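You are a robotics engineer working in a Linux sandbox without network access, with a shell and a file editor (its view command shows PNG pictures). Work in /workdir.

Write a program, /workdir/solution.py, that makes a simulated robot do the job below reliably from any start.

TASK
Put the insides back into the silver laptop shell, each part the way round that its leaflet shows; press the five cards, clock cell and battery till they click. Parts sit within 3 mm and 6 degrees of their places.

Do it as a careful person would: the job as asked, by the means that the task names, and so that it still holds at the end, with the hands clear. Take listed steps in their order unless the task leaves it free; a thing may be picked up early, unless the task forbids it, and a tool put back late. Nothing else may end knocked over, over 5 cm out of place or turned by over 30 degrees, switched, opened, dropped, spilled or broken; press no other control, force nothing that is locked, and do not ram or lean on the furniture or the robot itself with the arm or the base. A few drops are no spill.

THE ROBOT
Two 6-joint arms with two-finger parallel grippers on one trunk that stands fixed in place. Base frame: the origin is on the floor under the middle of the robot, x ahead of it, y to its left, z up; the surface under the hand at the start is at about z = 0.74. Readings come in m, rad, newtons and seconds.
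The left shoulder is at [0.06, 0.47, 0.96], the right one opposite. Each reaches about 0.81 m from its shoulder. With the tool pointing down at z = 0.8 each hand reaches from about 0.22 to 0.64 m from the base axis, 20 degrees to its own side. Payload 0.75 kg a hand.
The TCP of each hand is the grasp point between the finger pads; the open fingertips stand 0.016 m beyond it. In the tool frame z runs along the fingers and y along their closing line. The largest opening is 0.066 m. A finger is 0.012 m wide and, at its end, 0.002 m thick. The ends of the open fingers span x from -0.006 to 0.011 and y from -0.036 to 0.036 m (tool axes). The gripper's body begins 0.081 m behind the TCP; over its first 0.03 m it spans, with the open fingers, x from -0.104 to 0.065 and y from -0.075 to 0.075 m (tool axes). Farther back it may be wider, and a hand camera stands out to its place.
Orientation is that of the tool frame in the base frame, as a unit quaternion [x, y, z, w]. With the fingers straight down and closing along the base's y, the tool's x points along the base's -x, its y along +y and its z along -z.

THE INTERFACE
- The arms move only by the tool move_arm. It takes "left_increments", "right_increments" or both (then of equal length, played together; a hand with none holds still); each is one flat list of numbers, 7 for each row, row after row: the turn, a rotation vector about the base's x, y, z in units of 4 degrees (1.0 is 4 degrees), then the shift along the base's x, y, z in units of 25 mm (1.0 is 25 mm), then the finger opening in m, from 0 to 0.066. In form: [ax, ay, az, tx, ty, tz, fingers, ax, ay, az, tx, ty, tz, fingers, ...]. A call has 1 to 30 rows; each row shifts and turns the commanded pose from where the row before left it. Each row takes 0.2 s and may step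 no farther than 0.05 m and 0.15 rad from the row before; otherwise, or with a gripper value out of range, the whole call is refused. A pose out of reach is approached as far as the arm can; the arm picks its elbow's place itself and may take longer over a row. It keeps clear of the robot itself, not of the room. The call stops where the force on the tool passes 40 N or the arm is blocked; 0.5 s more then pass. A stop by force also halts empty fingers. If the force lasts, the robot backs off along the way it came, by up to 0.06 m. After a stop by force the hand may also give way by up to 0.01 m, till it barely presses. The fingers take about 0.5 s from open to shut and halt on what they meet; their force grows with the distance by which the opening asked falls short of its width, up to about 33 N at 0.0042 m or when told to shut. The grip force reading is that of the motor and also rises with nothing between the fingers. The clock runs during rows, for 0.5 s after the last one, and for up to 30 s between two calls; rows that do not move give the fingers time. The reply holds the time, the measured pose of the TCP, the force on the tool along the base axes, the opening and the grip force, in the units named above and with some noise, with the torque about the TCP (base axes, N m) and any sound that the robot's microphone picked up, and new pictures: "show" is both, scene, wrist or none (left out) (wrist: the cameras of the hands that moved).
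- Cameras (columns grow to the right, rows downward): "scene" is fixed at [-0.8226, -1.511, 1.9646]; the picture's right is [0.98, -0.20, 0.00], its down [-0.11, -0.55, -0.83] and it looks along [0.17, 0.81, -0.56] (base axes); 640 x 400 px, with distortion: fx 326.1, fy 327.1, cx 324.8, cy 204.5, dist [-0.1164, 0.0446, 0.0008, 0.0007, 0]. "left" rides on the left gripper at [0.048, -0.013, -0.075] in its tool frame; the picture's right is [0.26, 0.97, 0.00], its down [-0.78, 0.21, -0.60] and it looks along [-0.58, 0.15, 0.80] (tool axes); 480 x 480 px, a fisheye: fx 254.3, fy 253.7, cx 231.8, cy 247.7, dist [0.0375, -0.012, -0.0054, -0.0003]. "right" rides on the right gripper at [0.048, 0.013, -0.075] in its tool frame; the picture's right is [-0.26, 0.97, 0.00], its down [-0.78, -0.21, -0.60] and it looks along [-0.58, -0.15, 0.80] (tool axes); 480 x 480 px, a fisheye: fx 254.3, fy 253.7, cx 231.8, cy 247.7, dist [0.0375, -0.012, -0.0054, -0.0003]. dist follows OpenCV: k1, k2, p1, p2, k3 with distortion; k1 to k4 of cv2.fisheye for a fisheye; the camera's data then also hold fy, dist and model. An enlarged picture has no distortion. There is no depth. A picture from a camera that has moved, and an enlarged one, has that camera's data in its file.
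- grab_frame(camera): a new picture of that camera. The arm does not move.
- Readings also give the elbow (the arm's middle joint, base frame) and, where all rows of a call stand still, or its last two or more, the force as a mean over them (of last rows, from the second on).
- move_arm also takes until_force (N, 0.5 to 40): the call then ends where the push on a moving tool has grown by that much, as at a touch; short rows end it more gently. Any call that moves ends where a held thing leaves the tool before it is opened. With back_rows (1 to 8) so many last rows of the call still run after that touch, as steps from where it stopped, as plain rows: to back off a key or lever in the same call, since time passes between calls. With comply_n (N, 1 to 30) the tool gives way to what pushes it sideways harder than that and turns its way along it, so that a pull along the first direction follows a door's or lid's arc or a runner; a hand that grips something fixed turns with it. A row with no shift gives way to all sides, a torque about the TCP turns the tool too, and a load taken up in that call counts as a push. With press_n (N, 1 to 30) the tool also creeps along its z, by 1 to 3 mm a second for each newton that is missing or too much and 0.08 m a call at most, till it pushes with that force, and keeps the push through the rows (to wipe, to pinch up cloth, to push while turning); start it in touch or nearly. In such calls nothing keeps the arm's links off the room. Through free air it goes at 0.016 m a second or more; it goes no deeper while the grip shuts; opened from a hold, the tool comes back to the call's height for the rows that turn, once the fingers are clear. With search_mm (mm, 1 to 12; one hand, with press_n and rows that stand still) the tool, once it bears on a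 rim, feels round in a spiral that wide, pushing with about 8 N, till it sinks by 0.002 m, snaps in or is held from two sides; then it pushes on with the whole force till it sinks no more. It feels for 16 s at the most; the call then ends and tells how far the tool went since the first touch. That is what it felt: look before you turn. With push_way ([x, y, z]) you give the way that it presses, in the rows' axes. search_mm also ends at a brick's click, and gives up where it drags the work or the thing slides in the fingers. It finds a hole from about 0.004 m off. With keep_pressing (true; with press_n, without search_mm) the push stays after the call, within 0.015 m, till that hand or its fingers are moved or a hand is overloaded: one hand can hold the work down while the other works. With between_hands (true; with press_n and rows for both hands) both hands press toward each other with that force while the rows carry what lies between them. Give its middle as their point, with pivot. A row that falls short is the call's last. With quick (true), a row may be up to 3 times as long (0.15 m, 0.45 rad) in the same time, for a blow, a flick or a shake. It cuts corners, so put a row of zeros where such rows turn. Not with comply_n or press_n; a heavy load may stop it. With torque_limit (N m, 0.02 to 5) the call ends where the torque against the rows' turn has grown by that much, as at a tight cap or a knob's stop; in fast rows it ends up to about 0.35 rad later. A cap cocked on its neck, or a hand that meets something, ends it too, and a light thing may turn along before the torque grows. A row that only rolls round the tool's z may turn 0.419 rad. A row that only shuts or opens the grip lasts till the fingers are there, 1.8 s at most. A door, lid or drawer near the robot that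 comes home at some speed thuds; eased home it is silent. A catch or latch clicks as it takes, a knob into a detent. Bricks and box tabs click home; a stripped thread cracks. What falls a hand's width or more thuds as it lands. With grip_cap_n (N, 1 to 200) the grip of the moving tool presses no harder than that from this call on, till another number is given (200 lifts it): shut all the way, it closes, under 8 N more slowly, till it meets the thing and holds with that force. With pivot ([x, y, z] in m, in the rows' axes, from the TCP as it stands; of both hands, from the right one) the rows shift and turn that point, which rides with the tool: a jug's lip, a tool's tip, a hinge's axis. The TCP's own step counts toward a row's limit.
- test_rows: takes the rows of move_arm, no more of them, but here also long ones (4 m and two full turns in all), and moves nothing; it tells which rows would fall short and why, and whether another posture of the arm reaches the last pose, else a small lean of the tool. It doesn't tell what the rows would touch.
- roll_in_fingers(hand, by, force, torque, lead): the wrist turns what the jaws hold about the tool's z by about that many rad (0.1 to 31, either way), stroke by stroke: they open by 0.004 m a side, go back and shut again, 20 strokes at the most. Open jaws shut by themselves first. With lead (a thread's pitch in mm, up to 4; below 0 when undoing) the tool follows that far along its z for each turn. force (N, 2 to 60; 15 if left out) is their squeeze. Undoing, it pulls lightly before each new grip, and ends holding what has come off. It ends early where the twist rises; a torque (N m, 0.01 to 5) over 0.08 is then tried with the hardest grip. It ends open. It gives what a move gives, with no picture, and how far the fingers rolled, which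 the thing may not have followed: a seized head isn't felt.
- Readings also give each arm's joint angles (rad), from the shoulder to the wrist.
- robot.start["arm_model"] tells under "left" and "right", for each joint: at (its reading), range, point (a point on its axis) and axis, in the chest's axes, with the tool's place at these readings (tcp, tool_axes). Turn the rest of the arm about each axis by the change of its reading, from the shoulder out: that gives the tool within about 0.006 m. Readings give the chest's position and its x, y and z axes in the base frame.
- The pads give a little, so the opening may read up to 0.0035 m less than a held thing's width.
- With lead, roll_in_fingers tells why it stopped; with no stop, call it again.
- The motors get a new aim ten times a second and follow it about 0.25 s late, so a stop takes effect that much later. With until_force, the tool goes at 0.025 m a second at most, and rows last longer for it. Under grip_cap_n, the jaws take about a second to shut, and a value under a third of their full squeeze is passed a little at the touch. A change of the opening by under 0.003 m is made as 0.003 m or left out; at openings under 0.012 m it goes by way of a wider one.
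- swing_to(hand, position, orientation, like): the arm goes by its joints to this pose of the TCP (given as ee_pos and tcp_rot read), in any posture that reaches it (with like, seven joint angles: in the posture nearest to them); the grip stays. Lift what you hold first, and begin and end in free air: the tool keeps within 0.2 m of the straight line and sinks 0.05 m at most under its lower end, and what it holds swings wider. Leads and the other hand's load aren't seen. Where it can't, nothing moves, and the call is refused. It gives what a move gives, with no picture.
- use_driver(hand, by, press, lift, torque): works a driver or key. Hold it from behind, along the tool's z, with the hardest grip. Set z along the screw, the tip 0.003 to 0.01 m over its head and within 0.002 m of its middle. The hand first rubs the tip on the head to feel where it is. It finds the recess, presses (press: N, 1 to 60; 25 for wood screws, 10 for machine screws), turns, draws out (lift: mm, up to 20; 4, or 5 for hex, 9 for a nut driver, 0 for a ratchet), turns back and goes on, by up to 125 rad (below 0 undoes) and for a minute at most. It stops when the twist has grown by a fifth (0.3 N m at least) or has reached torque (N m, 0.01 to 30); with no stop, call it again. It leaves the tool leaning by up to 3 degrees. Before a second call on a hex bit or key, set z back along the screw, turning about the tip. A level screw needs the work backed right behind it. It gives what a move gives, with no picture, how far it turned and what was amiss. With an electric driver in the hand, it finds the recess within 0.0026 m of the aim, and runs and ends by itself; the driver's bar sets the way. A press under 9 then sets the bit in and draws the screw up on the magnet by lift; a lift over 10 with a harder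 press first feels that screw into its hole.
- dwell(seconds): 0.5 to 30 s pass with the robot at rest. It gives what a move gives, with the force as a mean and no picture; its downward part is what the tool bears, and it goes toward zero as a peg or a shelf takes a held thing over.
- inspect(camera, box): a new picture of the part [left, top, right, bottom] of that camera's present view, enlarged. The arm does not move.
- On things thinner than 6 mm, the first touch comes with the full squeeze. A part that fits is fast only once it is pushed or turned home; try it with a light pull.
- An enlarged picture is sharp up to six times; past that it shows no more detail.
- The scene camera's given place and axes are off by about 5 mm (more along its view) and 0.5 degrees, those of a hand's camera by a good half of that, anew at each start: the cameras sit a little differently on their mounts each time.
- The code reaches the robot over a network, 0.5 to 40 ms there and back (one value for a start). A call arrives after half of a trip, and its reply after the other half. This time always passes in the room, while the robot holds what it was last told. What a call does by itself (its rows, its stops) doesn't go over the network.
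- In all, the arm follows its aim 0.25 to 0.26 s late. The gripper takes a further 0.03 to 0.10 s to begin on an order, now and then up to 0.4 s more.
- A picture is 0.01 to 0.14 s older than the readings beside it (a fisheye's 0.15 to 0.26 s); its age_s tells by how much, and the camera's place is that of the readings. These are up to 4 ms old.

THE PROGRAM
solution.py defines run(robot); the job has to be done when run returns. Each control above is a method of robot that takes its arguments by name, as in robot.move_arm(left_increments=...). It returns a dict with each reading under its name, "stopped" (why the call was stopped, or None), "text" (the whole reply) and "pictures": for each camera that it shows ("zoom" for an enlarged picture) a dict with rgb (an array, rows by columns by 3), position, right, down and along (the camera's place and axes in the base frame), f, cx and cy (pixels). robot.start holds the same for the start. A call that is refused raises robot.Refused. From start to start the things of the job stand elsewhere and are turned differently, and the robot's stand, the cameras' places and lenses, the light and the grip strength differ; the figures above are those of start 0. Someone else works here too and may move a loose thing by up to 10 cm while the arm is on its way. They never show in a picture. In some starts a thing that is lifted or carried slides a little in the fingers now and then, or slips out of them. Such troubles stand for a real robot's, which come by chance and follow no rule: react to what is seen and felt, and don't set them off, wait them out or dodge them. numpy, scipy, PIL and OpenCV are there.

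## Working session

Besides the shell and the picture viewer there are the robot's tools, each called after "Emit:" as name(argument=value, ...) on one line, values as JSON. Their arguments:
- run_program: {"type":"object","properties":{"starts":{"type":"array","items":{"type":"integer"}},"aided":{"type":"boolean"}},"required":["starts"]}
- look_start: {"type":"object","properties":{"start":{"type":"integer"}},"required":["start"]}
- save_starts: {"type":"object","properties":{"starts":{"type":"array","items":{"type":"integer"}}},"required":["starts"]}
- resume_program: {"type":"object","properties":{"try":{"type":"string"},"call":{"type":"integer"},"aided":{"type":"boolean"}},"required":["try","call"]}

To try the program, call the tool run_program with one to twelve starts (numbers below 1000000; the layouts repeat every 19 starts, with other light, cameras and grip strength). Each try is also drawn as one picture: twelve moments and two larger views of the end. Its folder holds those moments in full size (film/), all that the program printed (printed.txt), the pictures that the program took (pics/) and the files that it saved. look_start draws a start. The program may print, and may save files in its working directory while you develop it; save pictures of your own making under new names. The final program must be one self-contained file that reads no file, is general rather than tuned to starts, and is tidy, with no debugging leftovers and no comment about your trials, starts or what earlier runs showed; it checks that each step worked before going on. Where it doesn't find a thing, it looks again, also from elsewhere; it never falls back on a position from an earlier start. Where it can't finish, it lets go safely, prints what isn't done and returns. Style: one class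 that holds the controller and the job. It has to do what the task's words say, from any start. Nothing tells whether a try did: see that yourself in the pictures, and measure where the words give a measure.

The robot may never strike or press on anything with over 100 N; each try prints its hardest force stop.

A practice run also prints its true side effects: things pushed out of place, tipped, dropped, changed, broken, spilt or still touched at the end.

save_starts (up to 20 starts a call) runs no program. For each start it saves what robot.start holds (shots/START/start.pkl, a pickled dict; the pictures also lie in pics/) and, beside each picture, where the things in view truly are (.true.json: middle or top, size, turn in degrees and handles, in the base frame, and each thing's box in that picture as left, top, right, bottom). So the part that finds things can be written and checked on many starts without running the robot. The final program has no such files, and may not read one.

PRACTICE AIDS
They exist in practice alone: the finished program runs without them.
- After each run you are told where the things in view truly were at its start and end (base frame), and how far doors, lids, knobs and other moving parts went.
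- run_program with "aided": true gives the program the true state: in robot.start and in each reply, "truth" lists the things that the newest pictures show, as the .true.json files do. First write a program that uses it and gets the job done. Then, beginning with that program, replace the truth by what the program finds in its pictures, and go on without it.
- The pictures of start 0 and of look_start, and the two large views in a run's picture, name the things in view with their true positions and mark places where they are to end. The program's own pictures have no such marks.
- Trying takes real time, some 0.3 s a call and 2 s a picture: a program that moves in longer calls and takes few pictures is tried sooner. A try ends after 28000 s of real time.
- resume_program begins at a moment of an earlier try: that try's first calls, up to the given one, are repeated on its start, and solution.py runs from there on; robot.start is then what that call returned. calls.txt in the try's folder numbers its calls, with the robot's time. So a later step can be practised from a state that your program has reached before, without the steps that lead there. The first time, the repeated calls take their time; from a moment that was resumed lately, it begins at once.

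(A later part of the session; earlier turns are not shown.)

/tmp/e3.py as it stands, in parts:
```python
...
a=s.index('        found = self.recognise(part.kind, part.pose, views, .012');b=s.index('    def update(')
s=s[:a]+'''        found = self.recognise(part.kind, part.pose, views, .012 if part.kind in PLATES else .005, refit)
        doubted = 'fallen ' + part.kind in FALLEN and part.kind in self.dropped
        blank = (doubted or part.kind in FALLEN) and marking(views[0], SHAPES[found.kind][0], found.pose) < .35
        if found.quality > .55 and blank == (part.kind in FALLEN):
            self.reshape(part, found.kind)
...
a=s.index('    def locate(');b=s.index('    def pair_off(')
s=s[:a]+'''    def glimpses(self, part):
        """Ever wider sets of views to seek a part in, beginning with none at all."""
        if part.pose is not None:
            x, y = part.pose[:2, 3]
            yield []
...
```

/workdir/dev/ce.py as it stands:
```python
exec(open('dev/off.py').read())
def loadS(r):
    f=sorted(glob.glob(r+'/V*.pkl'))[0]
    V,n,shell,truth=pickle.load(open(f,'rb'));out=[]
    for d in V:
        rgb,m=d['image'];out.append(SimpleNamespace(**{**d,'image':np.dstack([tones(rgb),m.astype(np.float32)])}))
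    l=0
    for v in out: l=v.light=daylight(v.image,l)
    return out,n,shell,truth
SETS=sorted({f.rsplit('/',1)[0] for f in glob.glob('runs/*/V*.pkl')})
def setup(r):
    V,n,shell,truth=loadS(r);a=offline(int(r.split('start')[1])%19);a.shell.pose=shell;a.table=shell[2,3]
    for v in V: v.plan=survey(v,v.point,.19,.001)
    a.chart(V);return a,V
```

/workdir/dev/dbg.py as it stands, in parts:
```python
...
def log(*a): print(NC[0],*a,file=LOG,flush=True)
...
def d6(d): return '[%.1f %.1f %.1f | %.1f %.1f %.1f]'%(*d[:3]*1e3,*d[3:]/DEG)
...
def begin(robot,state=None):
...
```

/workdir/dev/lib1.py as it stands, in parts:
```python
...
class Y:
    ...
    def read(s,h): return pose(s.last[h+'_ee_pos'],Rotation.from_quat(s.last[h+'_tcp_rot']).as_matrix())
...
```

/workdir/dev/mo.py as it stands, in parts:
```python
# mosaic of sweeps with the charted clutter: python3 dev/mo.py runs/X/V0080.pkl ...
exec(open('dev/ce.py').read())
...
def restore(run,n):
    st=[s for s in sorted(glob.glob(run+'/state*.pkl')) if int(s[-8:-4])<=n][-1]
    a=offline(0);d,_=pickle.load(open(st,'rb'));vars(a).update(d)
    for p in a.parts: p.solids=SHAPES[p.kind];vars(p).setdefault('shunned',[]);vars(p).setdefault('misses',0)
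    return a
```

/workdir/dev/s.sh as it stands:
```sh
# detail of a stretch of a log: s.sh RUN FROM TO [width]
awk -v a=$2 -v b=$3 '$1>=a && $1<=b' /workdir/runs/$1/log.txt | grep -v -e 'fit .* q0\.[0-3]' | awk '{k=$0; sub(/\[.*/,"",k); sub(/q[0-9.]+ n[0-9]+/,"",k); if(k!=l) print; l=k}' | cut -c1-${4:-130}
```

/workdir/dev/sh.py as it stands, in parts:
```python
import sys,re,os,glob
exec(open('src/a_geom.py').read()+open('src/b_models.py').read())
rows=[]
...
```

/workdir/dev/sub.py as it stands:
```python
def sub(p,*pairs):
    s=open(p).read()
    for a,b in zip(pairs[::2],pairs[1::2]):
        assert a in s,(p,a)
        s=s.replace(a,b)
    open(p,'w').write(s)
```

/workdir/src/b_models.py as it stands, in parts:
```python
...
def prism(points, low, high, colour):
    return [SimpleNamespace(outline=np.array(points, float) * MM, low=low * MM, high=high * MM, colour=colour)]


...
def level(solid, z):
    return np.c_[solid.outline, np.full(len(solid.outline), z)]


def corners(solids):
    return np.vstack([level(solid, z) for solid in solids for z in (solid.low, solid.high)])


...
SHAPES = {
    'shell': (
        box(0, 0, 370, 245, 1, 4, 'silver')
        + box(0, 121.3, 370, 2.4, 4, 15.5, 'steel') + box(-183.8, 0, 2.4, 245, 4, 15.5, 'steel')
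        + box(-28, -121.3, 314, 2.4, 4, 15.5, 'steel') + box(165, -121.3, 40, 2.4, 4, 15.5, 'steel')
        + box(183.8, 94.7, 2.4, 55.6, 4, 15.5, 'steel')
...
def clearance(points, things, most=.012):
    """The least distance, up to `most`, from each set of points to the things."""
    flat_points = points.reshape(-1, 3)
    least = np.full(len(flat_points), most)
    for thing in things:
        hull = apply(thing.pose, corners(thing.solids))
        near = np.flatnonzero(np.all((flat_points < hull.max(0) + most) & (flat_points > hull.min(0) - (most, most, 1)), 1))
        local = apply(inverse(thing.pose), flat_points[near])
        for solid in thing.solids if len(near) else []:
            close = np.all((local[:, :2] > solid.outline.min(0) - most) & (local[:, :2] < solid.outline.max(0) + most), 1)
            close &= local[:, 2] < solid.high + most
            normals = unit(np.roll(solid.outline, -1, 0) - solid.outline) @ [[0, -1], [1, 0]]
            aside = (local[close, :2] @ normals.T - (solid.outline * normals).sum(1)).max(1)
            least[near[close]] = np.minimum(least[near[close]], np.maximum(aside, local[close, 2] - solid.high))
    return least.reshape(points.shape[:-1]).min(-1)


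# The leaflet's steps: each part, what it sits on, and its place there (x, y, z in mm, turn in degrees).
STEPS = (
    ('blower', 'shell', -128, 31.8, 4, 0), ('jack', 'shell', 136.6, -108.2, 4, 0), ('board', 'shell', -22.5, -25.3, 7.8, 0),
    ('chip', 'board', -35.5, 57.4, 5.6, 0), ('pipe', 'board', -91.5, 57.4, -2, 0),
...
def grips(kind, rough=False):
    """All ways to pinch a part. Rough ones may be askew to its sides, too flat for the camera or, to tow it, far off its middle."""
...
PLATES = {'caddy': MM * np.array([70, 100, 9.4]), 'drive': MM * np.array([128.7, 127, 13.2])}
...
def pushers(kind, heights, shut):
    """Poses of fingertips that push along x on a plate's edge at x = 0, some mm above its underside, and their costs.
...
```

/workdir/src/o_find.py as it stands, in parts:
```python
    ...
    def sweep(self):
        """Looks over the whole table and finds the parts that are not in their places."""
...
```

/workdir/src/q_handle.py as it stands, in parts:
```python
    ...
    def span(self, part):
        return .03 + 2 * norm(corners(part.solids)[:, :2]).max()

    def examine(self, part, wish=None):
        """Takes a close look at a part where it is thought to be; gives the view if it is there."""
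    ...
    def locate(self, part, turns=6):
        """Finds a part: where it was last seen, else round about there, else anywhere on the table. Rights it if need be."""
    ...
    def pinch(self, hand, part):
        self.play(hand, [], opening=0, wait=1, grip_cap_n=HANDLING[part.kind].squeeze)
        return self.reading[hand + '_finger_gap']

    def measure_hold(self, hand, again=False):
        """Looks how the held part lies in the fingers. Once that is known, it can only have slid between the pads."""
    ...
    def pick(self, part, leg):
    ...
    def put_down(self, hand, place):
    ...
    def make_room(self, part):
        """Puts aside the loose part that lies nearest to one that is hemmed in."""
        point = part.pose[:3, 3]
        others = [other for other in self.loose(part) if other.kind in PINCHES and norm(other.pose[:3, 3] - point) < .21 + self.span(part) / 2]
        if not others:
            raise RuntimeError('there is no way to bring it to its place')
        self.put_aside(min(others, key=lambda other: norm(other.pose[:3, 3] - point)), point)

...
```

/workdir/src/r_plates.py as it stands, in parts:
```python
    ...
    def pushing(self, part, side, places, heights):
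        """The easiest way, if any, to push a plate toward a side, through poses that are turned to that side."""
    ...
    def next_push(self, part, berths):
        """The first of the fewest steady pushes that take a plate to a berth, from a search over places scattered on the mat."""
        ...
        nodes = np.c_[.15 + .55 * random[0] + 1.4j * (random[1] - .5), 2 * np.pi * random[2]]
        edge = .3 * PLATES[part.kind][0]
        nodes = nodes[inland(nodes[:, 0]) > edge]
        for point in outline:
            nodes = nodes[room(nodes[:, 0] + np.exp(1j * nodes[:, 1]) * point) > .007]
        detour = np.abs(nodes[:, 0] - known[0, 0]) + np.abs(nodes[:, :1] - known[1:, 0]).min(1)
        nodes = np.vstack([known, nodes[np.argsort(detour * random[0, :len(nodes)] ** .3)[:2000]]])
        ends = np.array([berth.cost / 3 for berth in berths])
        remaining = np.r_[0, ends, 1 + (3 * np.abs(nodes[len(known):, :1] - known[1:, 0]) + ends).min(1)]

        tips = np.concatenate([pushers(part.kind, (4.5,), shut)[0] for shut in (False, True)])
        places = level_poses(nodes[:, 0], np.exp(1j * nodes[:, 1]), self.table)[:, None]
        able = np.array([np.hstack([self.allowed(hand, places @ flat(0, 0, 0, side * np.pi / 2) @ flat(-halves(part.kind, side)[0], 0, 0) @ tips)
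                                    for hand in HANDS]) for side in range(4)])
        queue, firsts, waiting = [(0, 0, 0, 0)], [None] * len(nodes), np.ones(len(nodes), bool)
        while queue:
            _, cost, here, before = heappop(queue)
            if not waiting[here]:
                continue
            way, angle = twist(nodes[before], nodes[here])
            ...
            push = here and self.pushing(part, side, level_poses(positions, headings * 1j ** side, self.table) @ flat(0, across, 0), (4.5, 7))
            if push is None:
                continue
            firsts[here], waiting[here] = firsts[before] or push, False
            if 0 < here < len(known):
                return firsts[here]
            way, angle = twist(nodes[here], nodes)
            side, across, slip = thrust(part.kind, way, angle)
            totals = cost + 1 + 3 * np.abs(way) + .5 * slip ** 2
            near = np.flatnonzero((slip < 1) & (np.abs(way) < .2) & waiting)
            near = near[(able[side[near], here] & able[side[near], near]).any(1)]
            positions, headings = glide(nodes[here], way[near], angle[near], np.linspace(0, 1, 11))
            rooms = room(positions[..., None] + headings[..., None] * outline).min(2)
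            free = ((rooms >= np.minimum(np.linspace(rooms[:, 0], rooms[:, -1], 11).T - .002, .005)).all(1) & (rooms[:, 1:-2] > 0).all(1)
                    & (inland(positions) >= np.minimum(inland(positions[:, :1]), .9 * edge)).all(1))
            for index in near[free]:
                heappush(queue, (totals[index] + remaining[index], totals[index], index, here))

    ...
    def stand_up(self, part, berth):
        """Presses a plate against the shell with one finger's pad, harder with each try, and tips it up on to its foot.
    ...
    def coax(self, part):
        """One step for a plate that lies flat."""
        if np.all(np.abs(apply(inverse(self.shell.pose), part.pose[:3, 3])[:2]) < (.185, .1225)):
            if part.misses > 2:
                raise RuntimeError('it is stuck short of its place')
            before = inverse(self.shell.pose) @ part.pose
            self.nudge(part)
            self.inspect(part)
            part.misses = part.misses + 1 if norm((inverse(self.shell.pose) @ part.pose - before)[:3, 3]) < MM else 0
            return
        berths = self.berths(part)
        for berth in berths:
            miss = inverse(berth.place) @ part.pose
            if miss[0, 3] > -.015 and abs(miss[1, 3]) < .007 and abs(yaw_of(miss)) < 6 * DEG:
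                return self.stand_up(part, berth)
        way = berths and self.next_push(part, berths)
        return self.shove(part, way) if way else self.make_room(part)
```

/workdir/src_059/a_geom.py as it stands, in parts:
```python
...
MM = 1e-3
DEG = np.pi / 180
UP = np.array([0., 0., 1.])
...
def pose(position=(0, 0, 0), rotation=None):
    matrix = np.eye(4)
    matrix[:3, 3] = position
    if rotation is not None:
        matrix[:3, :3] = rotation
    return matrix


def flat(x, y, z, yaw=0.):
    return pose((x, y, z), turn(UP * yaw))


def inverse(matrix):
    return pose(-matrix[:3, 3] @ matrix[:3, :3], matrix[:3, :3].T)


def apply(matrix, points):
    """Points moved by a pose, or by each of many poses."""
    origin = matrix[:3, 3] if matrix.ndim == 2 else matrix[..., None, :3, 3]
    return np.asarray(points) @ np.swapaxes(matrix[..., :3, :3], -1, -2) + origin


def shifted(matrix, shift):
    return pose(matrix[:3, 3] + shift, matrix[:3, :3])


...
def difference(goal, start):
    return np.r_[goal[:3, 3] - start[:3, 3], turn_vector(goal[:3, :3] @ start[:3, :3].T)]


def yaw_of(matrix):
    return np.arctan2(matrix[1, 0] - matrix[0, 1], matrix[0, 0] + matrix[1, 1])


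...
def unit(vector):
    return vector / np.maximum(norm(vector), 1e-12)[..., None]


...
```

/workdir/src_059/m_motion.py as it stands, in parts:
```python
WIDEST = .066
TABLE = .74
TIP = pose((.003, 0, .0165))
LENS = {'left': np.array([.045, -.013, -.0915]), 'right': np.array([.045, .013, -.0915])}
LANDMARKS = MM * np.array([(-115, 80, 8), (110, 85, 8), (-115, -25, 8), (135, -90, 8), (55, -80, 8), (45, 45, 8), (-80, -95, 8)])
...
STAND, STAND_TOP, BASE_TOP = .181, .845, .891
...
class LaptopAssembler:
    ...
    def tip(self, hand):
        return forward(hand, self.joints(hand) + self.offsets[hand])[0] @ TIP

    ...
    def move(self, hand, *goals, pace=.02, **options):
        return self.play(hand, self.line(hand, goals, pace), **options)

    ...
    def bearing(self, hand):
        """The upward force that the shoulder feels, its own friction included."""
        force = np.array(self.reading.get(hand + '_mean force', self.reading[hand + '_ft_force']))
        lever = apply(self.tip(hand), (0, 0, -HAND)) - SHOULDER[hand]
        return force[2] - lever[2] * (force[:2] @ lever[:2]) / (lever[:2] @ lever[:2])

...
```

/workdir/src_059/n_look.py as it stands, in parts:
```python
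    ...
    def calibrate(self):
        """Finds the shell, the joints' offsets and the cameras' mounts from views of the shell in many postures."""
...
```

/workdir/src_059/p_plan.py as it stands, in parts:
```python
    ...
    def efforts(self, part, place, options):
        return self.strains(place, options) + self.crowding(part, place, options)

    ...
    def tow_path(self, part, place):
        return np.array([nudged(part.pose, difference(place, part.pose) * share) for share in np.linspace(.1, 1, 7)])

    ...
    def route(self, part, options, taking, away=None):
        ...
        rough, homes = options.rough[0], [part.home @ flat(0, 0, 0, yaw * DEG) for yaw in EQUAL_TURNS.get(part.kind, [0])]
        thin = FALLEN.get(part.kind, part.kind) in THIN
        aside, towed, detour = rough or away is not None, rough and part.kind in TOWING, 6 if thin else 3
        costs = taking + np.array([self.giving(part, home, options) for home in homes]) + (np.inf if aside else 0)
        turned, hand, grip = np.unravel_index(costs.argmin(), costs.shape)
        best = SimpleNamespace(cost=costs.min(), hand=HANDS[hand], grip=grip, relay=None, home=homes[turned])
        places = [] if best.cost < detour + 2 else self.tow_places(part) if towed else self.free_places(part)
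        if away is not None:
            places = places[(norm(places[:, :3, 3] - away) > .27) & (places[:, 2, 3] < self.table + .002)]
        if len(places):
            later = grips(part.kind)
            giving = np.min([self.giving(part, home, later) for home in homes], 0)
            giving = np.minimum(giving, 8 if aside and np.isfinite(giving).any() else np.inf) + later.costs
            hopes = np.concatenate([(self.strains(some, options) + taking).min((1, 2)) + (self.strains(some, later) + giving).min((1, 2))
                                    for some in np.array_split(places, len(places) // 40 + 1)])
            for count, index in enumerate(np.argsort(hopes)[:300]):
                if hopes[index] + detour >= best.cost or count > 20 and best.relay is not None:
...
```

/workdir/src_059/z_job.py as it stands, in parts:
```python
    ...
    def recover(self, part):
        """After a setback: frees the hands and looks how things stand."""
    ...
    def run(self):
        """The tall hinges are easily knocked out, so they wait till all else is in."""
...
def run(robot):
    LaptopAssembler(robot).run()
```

```bash
cd /workdir && python3 - <<'E'
exec(open('dev/sub.py').read())
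sub('src/r_plates.py',
'''            totals = cost + 1 + 3 * np.abs(way) + .5 * slip ** 2
''','''            totals = cost + 1 + 3 * np.abs(way) + .5 * slip ** 2 + brink
''',
'''        tips = np.concatenate([pushers(part.kind, (4.5,), shut)[0] for shut in (False, True)])
''','''        brink = 100 * np.maximum(0, STAND + .03 + .5 * PLATES[part.kind][0] - nodes[:, 0].real)

        tips = np.concatenate([pushers(part.kind, (4.5,), shut)[0] for shut in (False, True)])
''',
'''(3 * np.abs(nodes[len(known):, :1] - known[1:, 0]) + ends).min(1)]

''','''(3 * np.abs(nodes[len(known):, :1] - known[1:, 0]) + ends).min(1)]
''')
E
cat > /tmp/prof.py <<'E'
import cProfile,pstats,sys
sys.argv=['x','1','drive','runs/059_start26']
cProfile.run(open('dev/pl3.py').read(),'/tmp/p.out')
pstats.Stats('/tmp/p.out').sort_stats('cumtime').print_stats(14)
E
python3 /tmp/prof.py | cut -c1-170 | grep -v '^$'; python3 dev/pl3.py 5 drive runs/059_start26
```

```text
059_start26 drive ok 5 71s (274,-219,-179) (278,-288,164) (300,-244,158) (277,-292,140) (324,-353,93) (318,-213,91)
Mon Dec 28 06:23:15 2026    /tmp/p.out
         90663882 function calls (90615989 primitive calls) in 72.115 seconds
   Ordered by: cumulative time
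   List reduced from 2600 to 14 due to restriction <14>
   ncalls  tottime  percall  cumtime  percall filename:lineno(function)
    541/1    0.042    0.000   72.117   72.117 {built-in method builtins.exec}
        6    0.014    0.002   71.603   11.934 <string>:1149(coax)
        5    0.518    0.104   67.834   13.567 <string>:1009(next_push)
     2336    0.118    0.000   64.758    0.028 <string>:960(easiest)
     1792    0.067    0.000   62.997    0.035 <string>:998(pushing)
     4653    9.853    0.002   58.420    0.013 <string>:161(clearance)
    98458    1.109    0.000   32.360    0.000 <string>:46(corners)
  2230798    2.120    0.000   29.429    0.000 <string>:42(level)
  1852655    9.628    0.000    9.628    0.000 {method 'reduce' of 'numpy.ufunc' objects}
     4672    0.196    0.000    5.411    0.001 <string>:476(strain)
    18728    0.333    0.000    5.093    0.000 <string>:61(solve)
059_start26 drive ok 5 44s (274,-219,-179) (278,-288,164) (300,-244,158) (277,-292,140) (324,-353,93) (318,-213,91)
059_start26 drive ok 5 51s (275,-217,-178) (286,-320,-174) (302,-243,159) (280,-288,136) (321,-357,100) (324,-214,92)
059_start26 drive ok 5 40s (275,-221,-177) (273,-289,164) (308,-305,148) (282,-290,138) (324,-358,96) (321,-214,91)
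059_start26 drive ok 5 26s (280,-227,-179) (268,-292,168) (307,-305,149) (279,-290,136) (326,-356,93) (334,-213,91)
059_start26 drive ok 5 41s (272,-220,-179) (273,-291,167) (307,-300,149) (278,-286,139) (322,-358,100) (321,-212,91)
```

```bash
cd /workdir && python3 - <<'E'
exec(open('dev/sub.py').read())
sub('src/b_models.py',
'''    return [SimpleNamespace(outline=np.array(points, float) * MM, low=low * MM, high=high * MM, colour=colour)]
''','''    outline = np.array(points, float) * MM
    return [SimpleNamespace(outline=outline, low=low * MM, high=high * MM, colour=colour, bounds=(outline.min(0), outline.max(0)))]
''',
'''    return np.c_[solid.outline, np.full(len(solid.outline), z)]
''','''    points = np.full((len(solid.outline), 3), float(z))
    points[:, :2] = solid.outline
    return points
''',
'''    least = np.full(len(flat_points), most)
    for thing in things:
        hull = apply(thing.pose, corners(thing.solids))
        near = np.flatnonzero(np.all((flat_points < hull.max(0) + most) & (flat_points > hull.min(0) - (most, most, 1)), 1))
        local = apply(inverse(thing.pose), flat_points[near])
        for solid in thing.solids if len(near) else []:
            close = np.all((local[:, :2] > solid.outline.min(0) - most) & (local[:, :2] < solid.outline.max(0) + most), 1)
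            close &= local[:, 2] < solid.high + most
            normals = unit(np.roll(solid.outline, -1, 0) - solid.outline) @ [[0, -1], [1, 0]]
            aside = (local[close, :2] @ normals.T - (solid.outline * normals).sum(1)).max(1)
            least[near[close]] = np.minimum(least[near[close]], np.maximum(aside, local[close, 2] - solid.high))
''','''    least = np.full(len(flat_points), most)

    def within(points, low, high, top):
        x, y, z = points.T
        return np.flatnonzero((z < top + most) & (x > low[0] - most) & (x < high[0] + most) & (y > low[1] - most) & (y < high[1] + most))

    for thing in things:
        hull = apply(thing.pose, corners(thing.solids))
        near = within(flat_points, hull.min(0), hull.max(0), hull[:, 2].max())
        local = apply(inverse(thing.pose), flat_points[near])
        for solid in thing.solids if len(near) else []:
            close = within(local, *solid.bounds, solid.high)
            if len(close):
                normals = unit(np.roll(solid.outline, -1, 0) - solid.outline) @ [[0, -1], [1, 0]]
                aside = (local[close, :2] @ normals.T - (solid.outline * normals).sum(1)).max(1)
                least[near[close]] = np.minimum(least[near[close]], np.maximum(aside, local[close, 2] - solid.high))
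''')
sub('dev/mo.py','''    for p in a.parts: p.solids=SHAPES[p.kind];vars''','''    a.shell.solids=SHAPES['shell']
    for t in a.clutter+a.bare+[p.lying for p in a.parts if p.lying]:
        for s in t.solids: s.bounds=s.outline.min(0),s.outline.max(0)
    for p in a.parts: p.solids=SHAPES[p.kind];vars''')
E
python3 /tmp/prof.py | cut -c1-170 | grep -v '^$'
```

```text
059_start26 drive ok 5 31s (274,-219,-179) (278,-288,164) (300,-244,158) (277,-292,140) (324,-353,93) (318,-213,91)
Mon Dec 28 06:27:31 2026    /tmp/p.out
         33212716 function calls (33164823 primitive calls) in 31.861 seconds
   Ordered by: cumulative time
   List reduced from 2601 to 14 due to restriction <14>
   ncalls  tottime  percall  cumtime  percall filename:lineno(function)
    541/1    0.046    0.000   31.864   31.864 {built-in method builtins.exec}
        6    0.012    0.002   31.276    5.213 <string>:1149(coax)
        5    0.508    0.102   28.746    5.749 <string>:1009(next_push)
     2336    0.104    0.000   25.011    0.011 <string>:960(easiest)
     1792    0.061    0.000   23.924    0.013 <string>:998(pushing)
     4653    0.748    0.000   18.238    0.004 <string>:164(clearance)
    98458    0.927    0.000    9.017    0.000 <string>:49(corners)
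  2230798    2.596    0.000    6.347    0.000 <string>:43(level)
     4672    0.189    0.000    5.430    0.001 <string>:476(strain)
    18728    0.341    0.000    5.161    0.000 <string>:61(solve)
   345971    3.585    0.000    4.845    0.000 <string>:169(within)
     4712    0.309    0.000    4.810    0.001 <string>:174(allowed)
    18734    2.840    0.000    4.679    0.000 <string>:112(backward)
```

```bash
cd /workdir && R=$(python3 - <<'E'
import glob,re
d={}
for r in sorted(glob.glob('runs/05[3-9]*')):
    try:
        if 'STATE drive t' in open(r+'/log.txt').read(): d[int(r.split('start')[1])%19]=r
    except: pass
print(*[d[k] for k in sorted(d)])
E
); echo $R; (python3 dev/pl3.py 2 caddy $R > /tmp/pc.txt 2>&1 &) ; timeout 560 python3 dev/pl3.py 2 drive $R > /tmp/pd.txt 2>&1; cat /tmp/pd.txt /tmp/pc.txt | cut -c1-200
```

```text
runs/059_start38 runs/059_start40 runs/056_start3 runs/058_start23 runs/056_start6 runs/059_start26 runs/059_start27 runs/058_start28 runs/058_start29 runs/059_start30 runs/059_start31 runs/059_start32 runs/058_start33 runs/057_start15 runs/057_start16 runs/057_start17 runs/058_start37
059_start38 drive ok 1 1s (403,-255,90) (401,-230,94)
059_start38 drive ok 1 1s (404,-253,91) (398,-230,95)
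059_start40 drive FAIL 2 18s (313,-322,-160) (311,-419,153) (347,-372,132) (307,-275,97)
059_start40 drive ok 3 9s (314,-319,-160) (306,-420,154) (351,-345,135) (309,-267,89)
056_start3 drive ok 1 1s (292,-332,77) (303,-253,85)
056_start3 drive ok 1 1s (293,-330,77) (297,-251,86)
058_start23 drive ok 4 10s (290,-240,-22) (329,-246,-18) (323,-394,14) (286,-327,42) (330,-201,95)
058_start23 drive ok 6 12s (291,-237,-21) (325,-247,-17) (325,-392,20) (278,-318,49) (324,-211,86) (335,-249,93) (330,-202,94)
056_start6 drive ok 1 1s (352,-338,82) (361,-316,89)
056_start6 drive ok 1 1s (353,-335,82) (359,-316,90)
059_start26 drive ok 5 20s (274,-219,-179) (278,-288,164) (300,-244,158) (277,-292,140) (324,-353,93) (318,-213,91)
059_start26 drive ok 5 22s (275,-217,-178) (286,-320,-174) (302,-243,159) (280,-288,136) (321,-357,100) (324,-214,92)
059_start27 drive ok 1 1s (291,-313,87) (292,-272,91)
059_start27 drive ok 1 1s (292,-310,87) (287,-271,92)
058_start28 drive ok 4 5s (320,-251,-15) (315,-314,4) (402,-229,72) (371,-343,77) (383,-217,91)
058_start28 drive ok 4 4s (321,-249,-14) (310,-316,5) (408,-223,83) (408,-250,84) (404,-217,89)
058_start29 drive ok 1 1s (247,-276,93) (260,-206,85)
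058_start29 drive ok 1 1s (248,-273,93) (255,-208,86)
059_start30 drive ok 4 4s (304,-166,177) (413,-214,141) (358,-125,104) (360,-159,105) (355,-116,95)
059_start30 drive ok 2 2s (306,-164,177) (407,-215,142) (357,-120,98)
059_start31 drive ok 1 1s (310,-149,92) (314,-117,88)
059_start31 drive ok 1 1s (311,-147,92) (310,-117,89)
059_start32 drive ok 1 1s (288,-221,70) (308,-162,84)
059_start32 drive ok 1 1s (289,-219,71) (304,-160,85)
058_start33 drive ok 2 3s (310,-305,91) (324,-382,93) (325,-291,90)
058_start33 drive ok 2 3s (311,-302,91) (307,-392,76) (326,-291,88)
057_start15 drive ok 1 1s (301,-205,88) (311,-168,86)
057_start15 drive ok 1 1s (302,-203,89) (307,-168,87)
057_start16 drive ok 1 1s (297,-197,79) (309,-149,84)
057_start16 drive ok 1 1s (298,-194,80) (304,-148,85)
057_start17 drive ok 5 6s (274,-262,25) (305,-309,26) (284,-275,43) (298,-258,45) (286,-274,49) (313,-213,81)
057_start17 drive ok 3 4s (275,-260,25) (300,-310,27) (284,-278,47) (316,-208,85)
058_start37 drive ok 1 1s (332,-309,99) (329,-266,91)
058_start37 drive ok 1 1s (333,-307,99) (335,-267,92)
059_start38 caddy ok 2 2s (454,502,-86) (450,381,-101) (446,256,-87)
059_start38 caddy ok 2 2s (455,505,-85) (445,380,-100) (436,253,-85)
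059_start40 caddy ok 4 4s (379,445,168) (390,304,-161) (333,220,-107) (337,230,-99) (339,209,-91)
059_start40 caddy ok 2 3s (380,448,168) (400,296,-152) (341,213,-97)
056_start3 caddy ok 2 3s (375,433,-98) (360,349,-106) (333,225,-95)
056_start3 caddy ok 2 3s (376,435,-98) (354,307,-101) (346,223,-93)
058_start23 caddy ok 4 10s (329,492,-38) (278,436,-46) (339,279,-77) (409,299,-84) (416,280,-84)
058_start23 caddy ok 2 2s (330,494,-37) (273,435,-45) (343,276,-82)
056_start6 caddy ok 3 4s (426,416,-56) (424,262,-117) (390,165,-95) (370,160,-90)
056_start6 caddy ok 2 3s (427,419,-55) (428,287,-117) (390,162,-91)
059_start26 caddy ok 3 9s (377,512,6) (330,348,-37) (359,272,-78) (379,277,-90)
059_start26 caddy ok 2 3s (378,515,6) (325,347,-36) (364,266,-85)
059_start27 caddy ok 5 7s (558,515,-75) (399,498,-92) (345,340,-114) (322,211,-93) (274,217,-87) (276,203,-87)
059_start27 caddy ok 3 4s (559,517,-75) (393,497,-91) (347,342,-118) (311,206,-88)
058_start28 caddy ok 5 6s (453,525,101) (338,426,-13) (323,354,-9) (398,271,-72) (380,319,-56) (401,263,-84)
058_start28 caddy ok 3 4s (454,528,101) (329,425,-5) (325,356,-8) (414,261,-87)
058_start29 caddy ok 2 3s (332,491,-87) (316,379,-109) (286,271,-98)
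058_start29 caddy ok 2 3s (333,494,-87) (310,378,-108) (288,270,-96)
059_start30 caddy ok 2 2s (396,603,-114) (382,556,-103) (368,364,-90)
059_start30 caddy ok 2 2s (397,605,-114) (367,458,-92) (370,362,-86)
059_start31 caddy ok 2 2s (392,587,-87) (379,477,-105) (362,358,-94)
059_start31 caddy ok 2 2s (393,589,-86) (373,476,-104) (352,357,-92)
059_start32 caddy ok 2 2s (372,550,-86) (378,365,-93) (370,313,-93)
059_start32 caddy ok 2 2s (373,552,-85) (372,364,-92) (372,314,-93)
058_start33 caddy ok 5 13s (357,472,138) (321,356,16) (322,259,-4) (376,198,-72) (354,264,-54) (378,191,-85)
058_start33 caddy ok 3 9s (358,475,139) (307,349,8) (310,281,-11) (392,188,-88)
057_start15 caddy ok 4 8s (383,551,-30) (327,479,-43) (378,312,-82) (398,314,-86) (324,309,-92)
057_start15 caddy ok 2 3s (384,553,-30) (322,478,-42) (382,306,-89)
057_start16 caddy FAIL 2 12s (339,583,78) (254,478,21) (277,401,16) (372,330,-70)
057_start16 caddy ok 3 9s (341,585,79) (277,526,13) (291,408,1) (378,325,-91)
```

```bash
cd /workdir && grep -n 'upright drive' runs/05[3-9]*/log.txt | grep -e RELAY | cut -c1-190; python3 dev/mo.py runs/059_start40/V0080.pkl
```

```text
runs/055_start2/log.txt:479:926    route upright drive c3.8 right w13 tip[  0.   -0.1 104.5] lean-6 RELAY [289.5 29.1 4.0 | 0.0 0.0 178.9] 
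runs/055_start2/log.txt:491:939    route upright drive c3.6 right w13 tip[ -0.1  -0.3 105.8] lean-5 RELAY [289.5 29.1 4.0 | 0.0 0.0 178.9] 
runs/058_start40/log.txt:498:874    route upright drive c3.8 right w13 tip[  0.   0. 104.] lean0 RELAY [284.1 -25.6 4.3 | -0.0 0.0 -2.4] 
runs/058_start40/log.txt:512:884    route upright drive c3.7 right w13 tip[ -0.5   0.5 104.6] lean-1 RELAY [284.1 -25.6 4.3 | -0.0 0.0 -2.4] 
runs/059_start40/log.txt:586:964    route upright drive c3.8 right w13 tip[  0.  -0. 104.] lean0 RELAY [285.0 11.4 4.2 | -0.0 0.0 178.0] 
runs/059_start40/log.txt:594:976    route upright drive c3.7 right w13 tip[  0.2   0.2 105.4] lean2 RELAY [285.0 11.4 4.2 | -0.0 0.0 178.0] 
runs/059_start40/log.txt:1018:1364    route upright drive c5.9 left w13 tip[  0.   -0.4 105.5] lean-18 RELAY [423.4 377.0 0.2 | -0.0 0.0 177.8] 
runs/059_start40/log.txt:1054:1382    route upright drive c6.3 left w13 tip[ -0.    0.7 106.9] lean36 RELAY [451.2 345.8 0.2 | -0.0 0.0 177.8] 
runs/059_start40/log.txt:1092:1409    route upright drive c8.3 left w13 tip[  0.   -0.5 106. ] lean-24 RELAY [387.6 258.2 0.2 | -0.0 0.0 147.8] 
runs/059_start40/log.txt:1128:1434    route upright drive c8.5 left w13 tip[ -0.   -0.1 104.5] lean6 RELAY [388.7 288.2 0.2 | -0.0 -0.0 -122.2] 
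runs/059_start40/log.txt:1166:1459    route upright drive c8.8 left w13 tip[ -0.    0.7 106.9] lean36 RELAY [451.6 345.6 0.2 | -0.0 0.0 177.8] 
runs/059_start40/log.txt:1202:1483    route upright drive c9.2 left w13 tip[  0.    0.5 106. ] lean-24 RELAY [418.7 287.3 0.2 | -0.0 -0.0 -32.2] 
runs/059_start40/log.txt:1515:1683    route upright drive c11.1 left w13 tip[  0.   -0.6 106.5] lean-30 RELAY [389.0 287.6 0.2 | -0.0 0.0 147.7] 
runs/059_start40/log.txt:1597:1732    route upright drive c12.5 left w13 tip[ -0.    0.7 106.9] lean36 RELAY [451.5 345.7 0.2 | -0.0 0.0 177.7] 
runs/059_start40/log.txt:1633:1750    route upright drive c12.9 left w13 tip[  0.    0.7 106.9] lean-36 RELAY [450.7 346.0 0.2 | -0.0 -0.0 -32.2] 
runs/059_start40/log.txt:1669:1773    route upright drive c13.6 left w13 tip[  0.   -0.5 106. ] lean-24 RELAY [387.7 257.8 0.2 | -0.0 0.0 147.8] 
runs/059_start40/log.txt:1705:1790    route upright drive c14.9 left w13 tip[ -0.    0.7 106.9] lean36 RELAY [450.4 346.0 0.2 | -0.0 0.0 177.9] 
```

View /tmp/a.png

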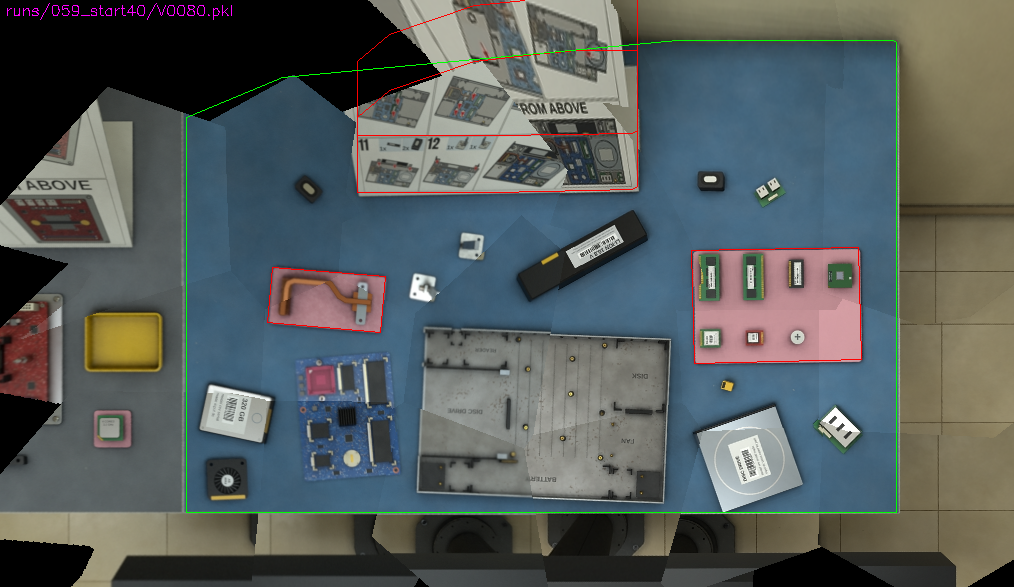

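```bash
cd /workdir && bash dev/s.sh 059_start40 945 1003 220; sed -n '985,1000p' runs/059_start40/calls.txt | cut -c1-260; ls runs/059_start40/pics | sed -n '1,3p'; cat dev/sp.py
```

```text
946    lower h -0.4 miss [-1.1 -0.3  0.4 -2.9] bear 2.9/5.9
948    shove right 138.0 to [308.7 -265.4 -0.8 | -0.1 -0.1 88.5]
948 STATE drive t=1754 cpu=158
950   at [311.8 -265.1 -0.7 | 0.1 -0.2 88.5] ([0.311, -0.266, 0.747], -92.0, 0)
950  > stand_up drive
955    lower h -0.8 miss [ 0.4 -0.1  0.8  0.5] bear 3.5/6.4
960  > follow_shell
962      fit ? q0.83 n829 [6.5 0.5 0.1 | -0.0 -0.0 -0.5] z0.3
962 STATE upright drive t=1791 cpu=159
964      fit upright drive q0.94 n44 [0.3 -2.2 0.0 | 0.0 0.0 -0.0] z0.2
964   at [314.3 -201.0 0.2 | 0.0 0.0 88.0] ([0.314, -0.201, 0.804], 88.0, 90)
964    route upright drive c3.8 right w13 tip[  0.  -0. 104.] lean0 RELAY [285.0 11.4 4.2 | -0.0 0.0 178.0] 
964  > pick upright drive
966      fit upright drive q1.00 n183 [-0.2 -0.1 -0.0 | -0.0 -0.0 -0.2] z0.2
971    lower h -1.4 miss [ 1.1  0.5  1.4 -4.3] bear 2.8/5.4
972    hop miss [-0.1  0.3 -0.5 -4.3]
973    lower h 0.4 miss [-0.1  0.3 -0.4 -2.3] bear 2.5/5.4
974    pinch gap 12.1 F 28.8
976      fit upright drive q0.77 n87 [-0.4 -1.6 -0.0 | -0.7 0.3 0.4] z14.7
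976    route upright drive c3.7 right w13 tip[  0.2   0.2 105.4] lean2 RELAY [285.0 11.4 4.2 | -0.0 0.0 178.0] 
976  > put_down right
978      fit upright drive q0.81 n101 [0.1 -0.7 -0.2 | -0.3 0.0 0.1] z31.2
988    lower h -0.3 miss [-0.1 -0.6  0.3 -0.4] bear 4.0/3.2
991 STATE upright drive t=1831 cpu=162
993      fit upright drive q0.42 n30 [-2.5 1.0 -0.0 | -0.0 -0.0 0.2] z4.2
993   at [272.5 12.5 4.2 | 0.3 -0.0 179.7] ([0.341, 0.008, 0.767], -3.0, 8)
993    route upright drive c0.4 left w13 tip[ -0.   -0.1 104.5] lean6 
993  > pick upright drive
997      fit upright drive q0.44 n70 [-0.0 -2.2 0.0 | 0.0 -0.1 -0.8] z4.2
1000    lower h -0.6 miss [ 0.5 -3.2  0.6  0.4] bear 2.1/5.2
1001    pinch gap 0.0 F 22.9
985 1823.9 s move_arm
986 1825.0 s move_arm
987 1826.1 s move_arm
988 1827.2 s move_arm
989 1828.3 s move_arm
990 1829.6 s move_arm
991 1830.7 s move_arm
992 1836.1 s move_arm
993 1836.1 s inspect
994 1843.0 s move_arm
995 1845.5 s move_arm
996 1850.2 s move_arm
997 1850.2 s inspect
998 1852.1 s move_arm
999 1853.2 s move_arm
1000 1854.3 s move_arm
000_left.json
000_left.png
000_right.json
# raw pictures of inspect calls: sp.py RUN FROM TO | RUN n,n,n
import sys,glob,cv2,numpy as np
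r='runs/'+sys.argv[1];calls=[int(l.split()[0]) for l in open(r+'/calls.txt') if l.strip().endswith('inspect')]
fs=sorted(glob.glob(r+'/pics/*zoom.png'),key=lambda f:int(f.split('/')[-1].split('_')[0]))
want=[int(x) for x in sys.argv[2].split(',')] if len(sys.argv)==3 else range(int(sys.argv[2]),int(sys.argv[3])+1)
ims=[]
for c,f in zip(calls,fs):
    if c in want:
        ims.append((c,cv2.imread(f)))
n=len(ims);S=480 if n<4 else 400 if n<9 else 320;cols=min(n,1600//S);o=np.zeros((-(-n//cols)*S,cols*S,3),np.uint8)
for i,(c,im) in enumerate(ims):
    im=cv2.resize(im,(S,S),interpolation=cv2.INTER_AREA);cv2.putText(im,str(c),(3,18),0,.6,(255,0,255),2);o[i//cols*S:i//cols*S+S,i%cols*S:i%cols*S+S]=im
cv2.imwrite('/tmp/a.png',o)
```

```bash
cd /workdir && python3 - <<'E'
exec(open('dev/sub.py').read())
sub('src/r_plates.py',
'''        for berth in berths:
            miss = inverse(berth.place) @ part.pose
            if miss[0, 3] > -.015 and abs(miss[1, 3]) < .007 and abs(yaw_of(miss)) < 6 * DEG:
                return self.stand_up(part, berth)
        way = berths and self.next_push(part, berths)
''','''        way = None
        for berth in berths:
            miss = inverse(berth.place) @ part.pose
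            if miss[0, 3] > -.015 and abs(miss[1, 3]) < .007 and abs(yaw_of(miss)) < 6 * DEG:
                return self.stand_up(part, berth)
            if miss[0, 3] > -.035 and abs(miss[1, 3]) < .007 and abs(yaw_of(miss)) < 20 * DEG:
                way = self.pushing(part, 0, np.array([part.pose, *self.tow_path(part, berth.place)]), (4.5, 7))
        way = way or berths and self.next_push(part, berths)
''')
sub('src/p_plan.py','> .27) &','> ROOM + .01) &')
sub('src/q_handle.py','< .21 + self.span(part) / 2]','< ROOM]')
sub('src/m_motion.py','TABLE = .74\n','TABLE = .74\nROOM = .26\n')
E
cat > dev/relay.py <<'E'
def run(robot):
    a=begin(robot);LIMIT[:]=900,500
    try:
        a.calibrate();a.sweep();p=[p for p in a.parts if p.kind=='drive'][0]
        for _ in range(14):
            if p.lying: break
            try: a.locate(p);a.coax(p)
            except RuntimeError as e: a.recover(p)
        mv=a.robot.r.move_arm;W=[0]
        sd=a.send
        def send(h,aims,o):
            r=sd(h,aims,o)
            if W[0]:
                a.robot.grab_frame(camera='scene');T=a.tip(h)
                log('      tip',T[:3,3]*1e3,'roll %.1f'%np.degrees(T[2,1]),'bear %.1f gap %.1f'%(a.bearing(h),a.reading[h+'_finger_gap']*1e3),*[(t['centre'],t['yaw'],t['tilt']) for t in a.robot.truth if 'drive' in t['name']])
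            return r
        a.send=send
        rl=a.release
        def release(h,*x):
            W[0]=1;a.send(h,[a.aim[h]],{}) if 0 else None
            a.robot.grab_frame(camera='scene');log('      HELD',d6(difference(a.tip(h)@a.held[h].place,flat(0,0,.74))) if a.held[h] else '',a.tip(h)[:3,3]*1e3,*[(t['centre'],t['yaw'],t['tilt']) for t in a.robot.truth if 'drive' in t['name']])
            rl(h,*x);W[0]=0
        a.release=release
        for i in range(8):
            a.locate(p);place=a.shell.pose@flat((-.02,0,.02)[i%3],.0845,.004,np.pi/2);o=grips(p.kind)
            c=a.efforts(p,p.pose,o)+a.efforts(p,place,o)+o.costs;c2=a.efforts(p,p.pose,o)+a.efforts(p,place@flat(0,0,0,np.pi),o)+o.costs
            if c2[1].min()<c[1].min(): c,place=c2,place@flat(0,0,0,np.pi)
            g=c[1].argmin();leg=SimpleNamespace(hand='right',tip=o.tips[g],width=o.widths[g],rough=False)
            log('RELAY',i,c[1].min());a.pick(p,leg);a.move('right',shifted(a.tip('right'),UP*.02),pace=.005);a.measure_hold('right');a.put_down('right',place)
            a.examine(p);a.robot.grab_frame(camera='scene');t=[t for t in a.robot.truth if 'drive' in t['name']][0];log('AFTER',t['centre'],t['tilt'])
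            if t['tilt']<80: break
    except (KeyboardInterrupt,RuntimeError) as e: print('END',e)
E
bash dev/mk.sh dev/dbg.py dev/relay.py
```

```text
2207 solution.py
```

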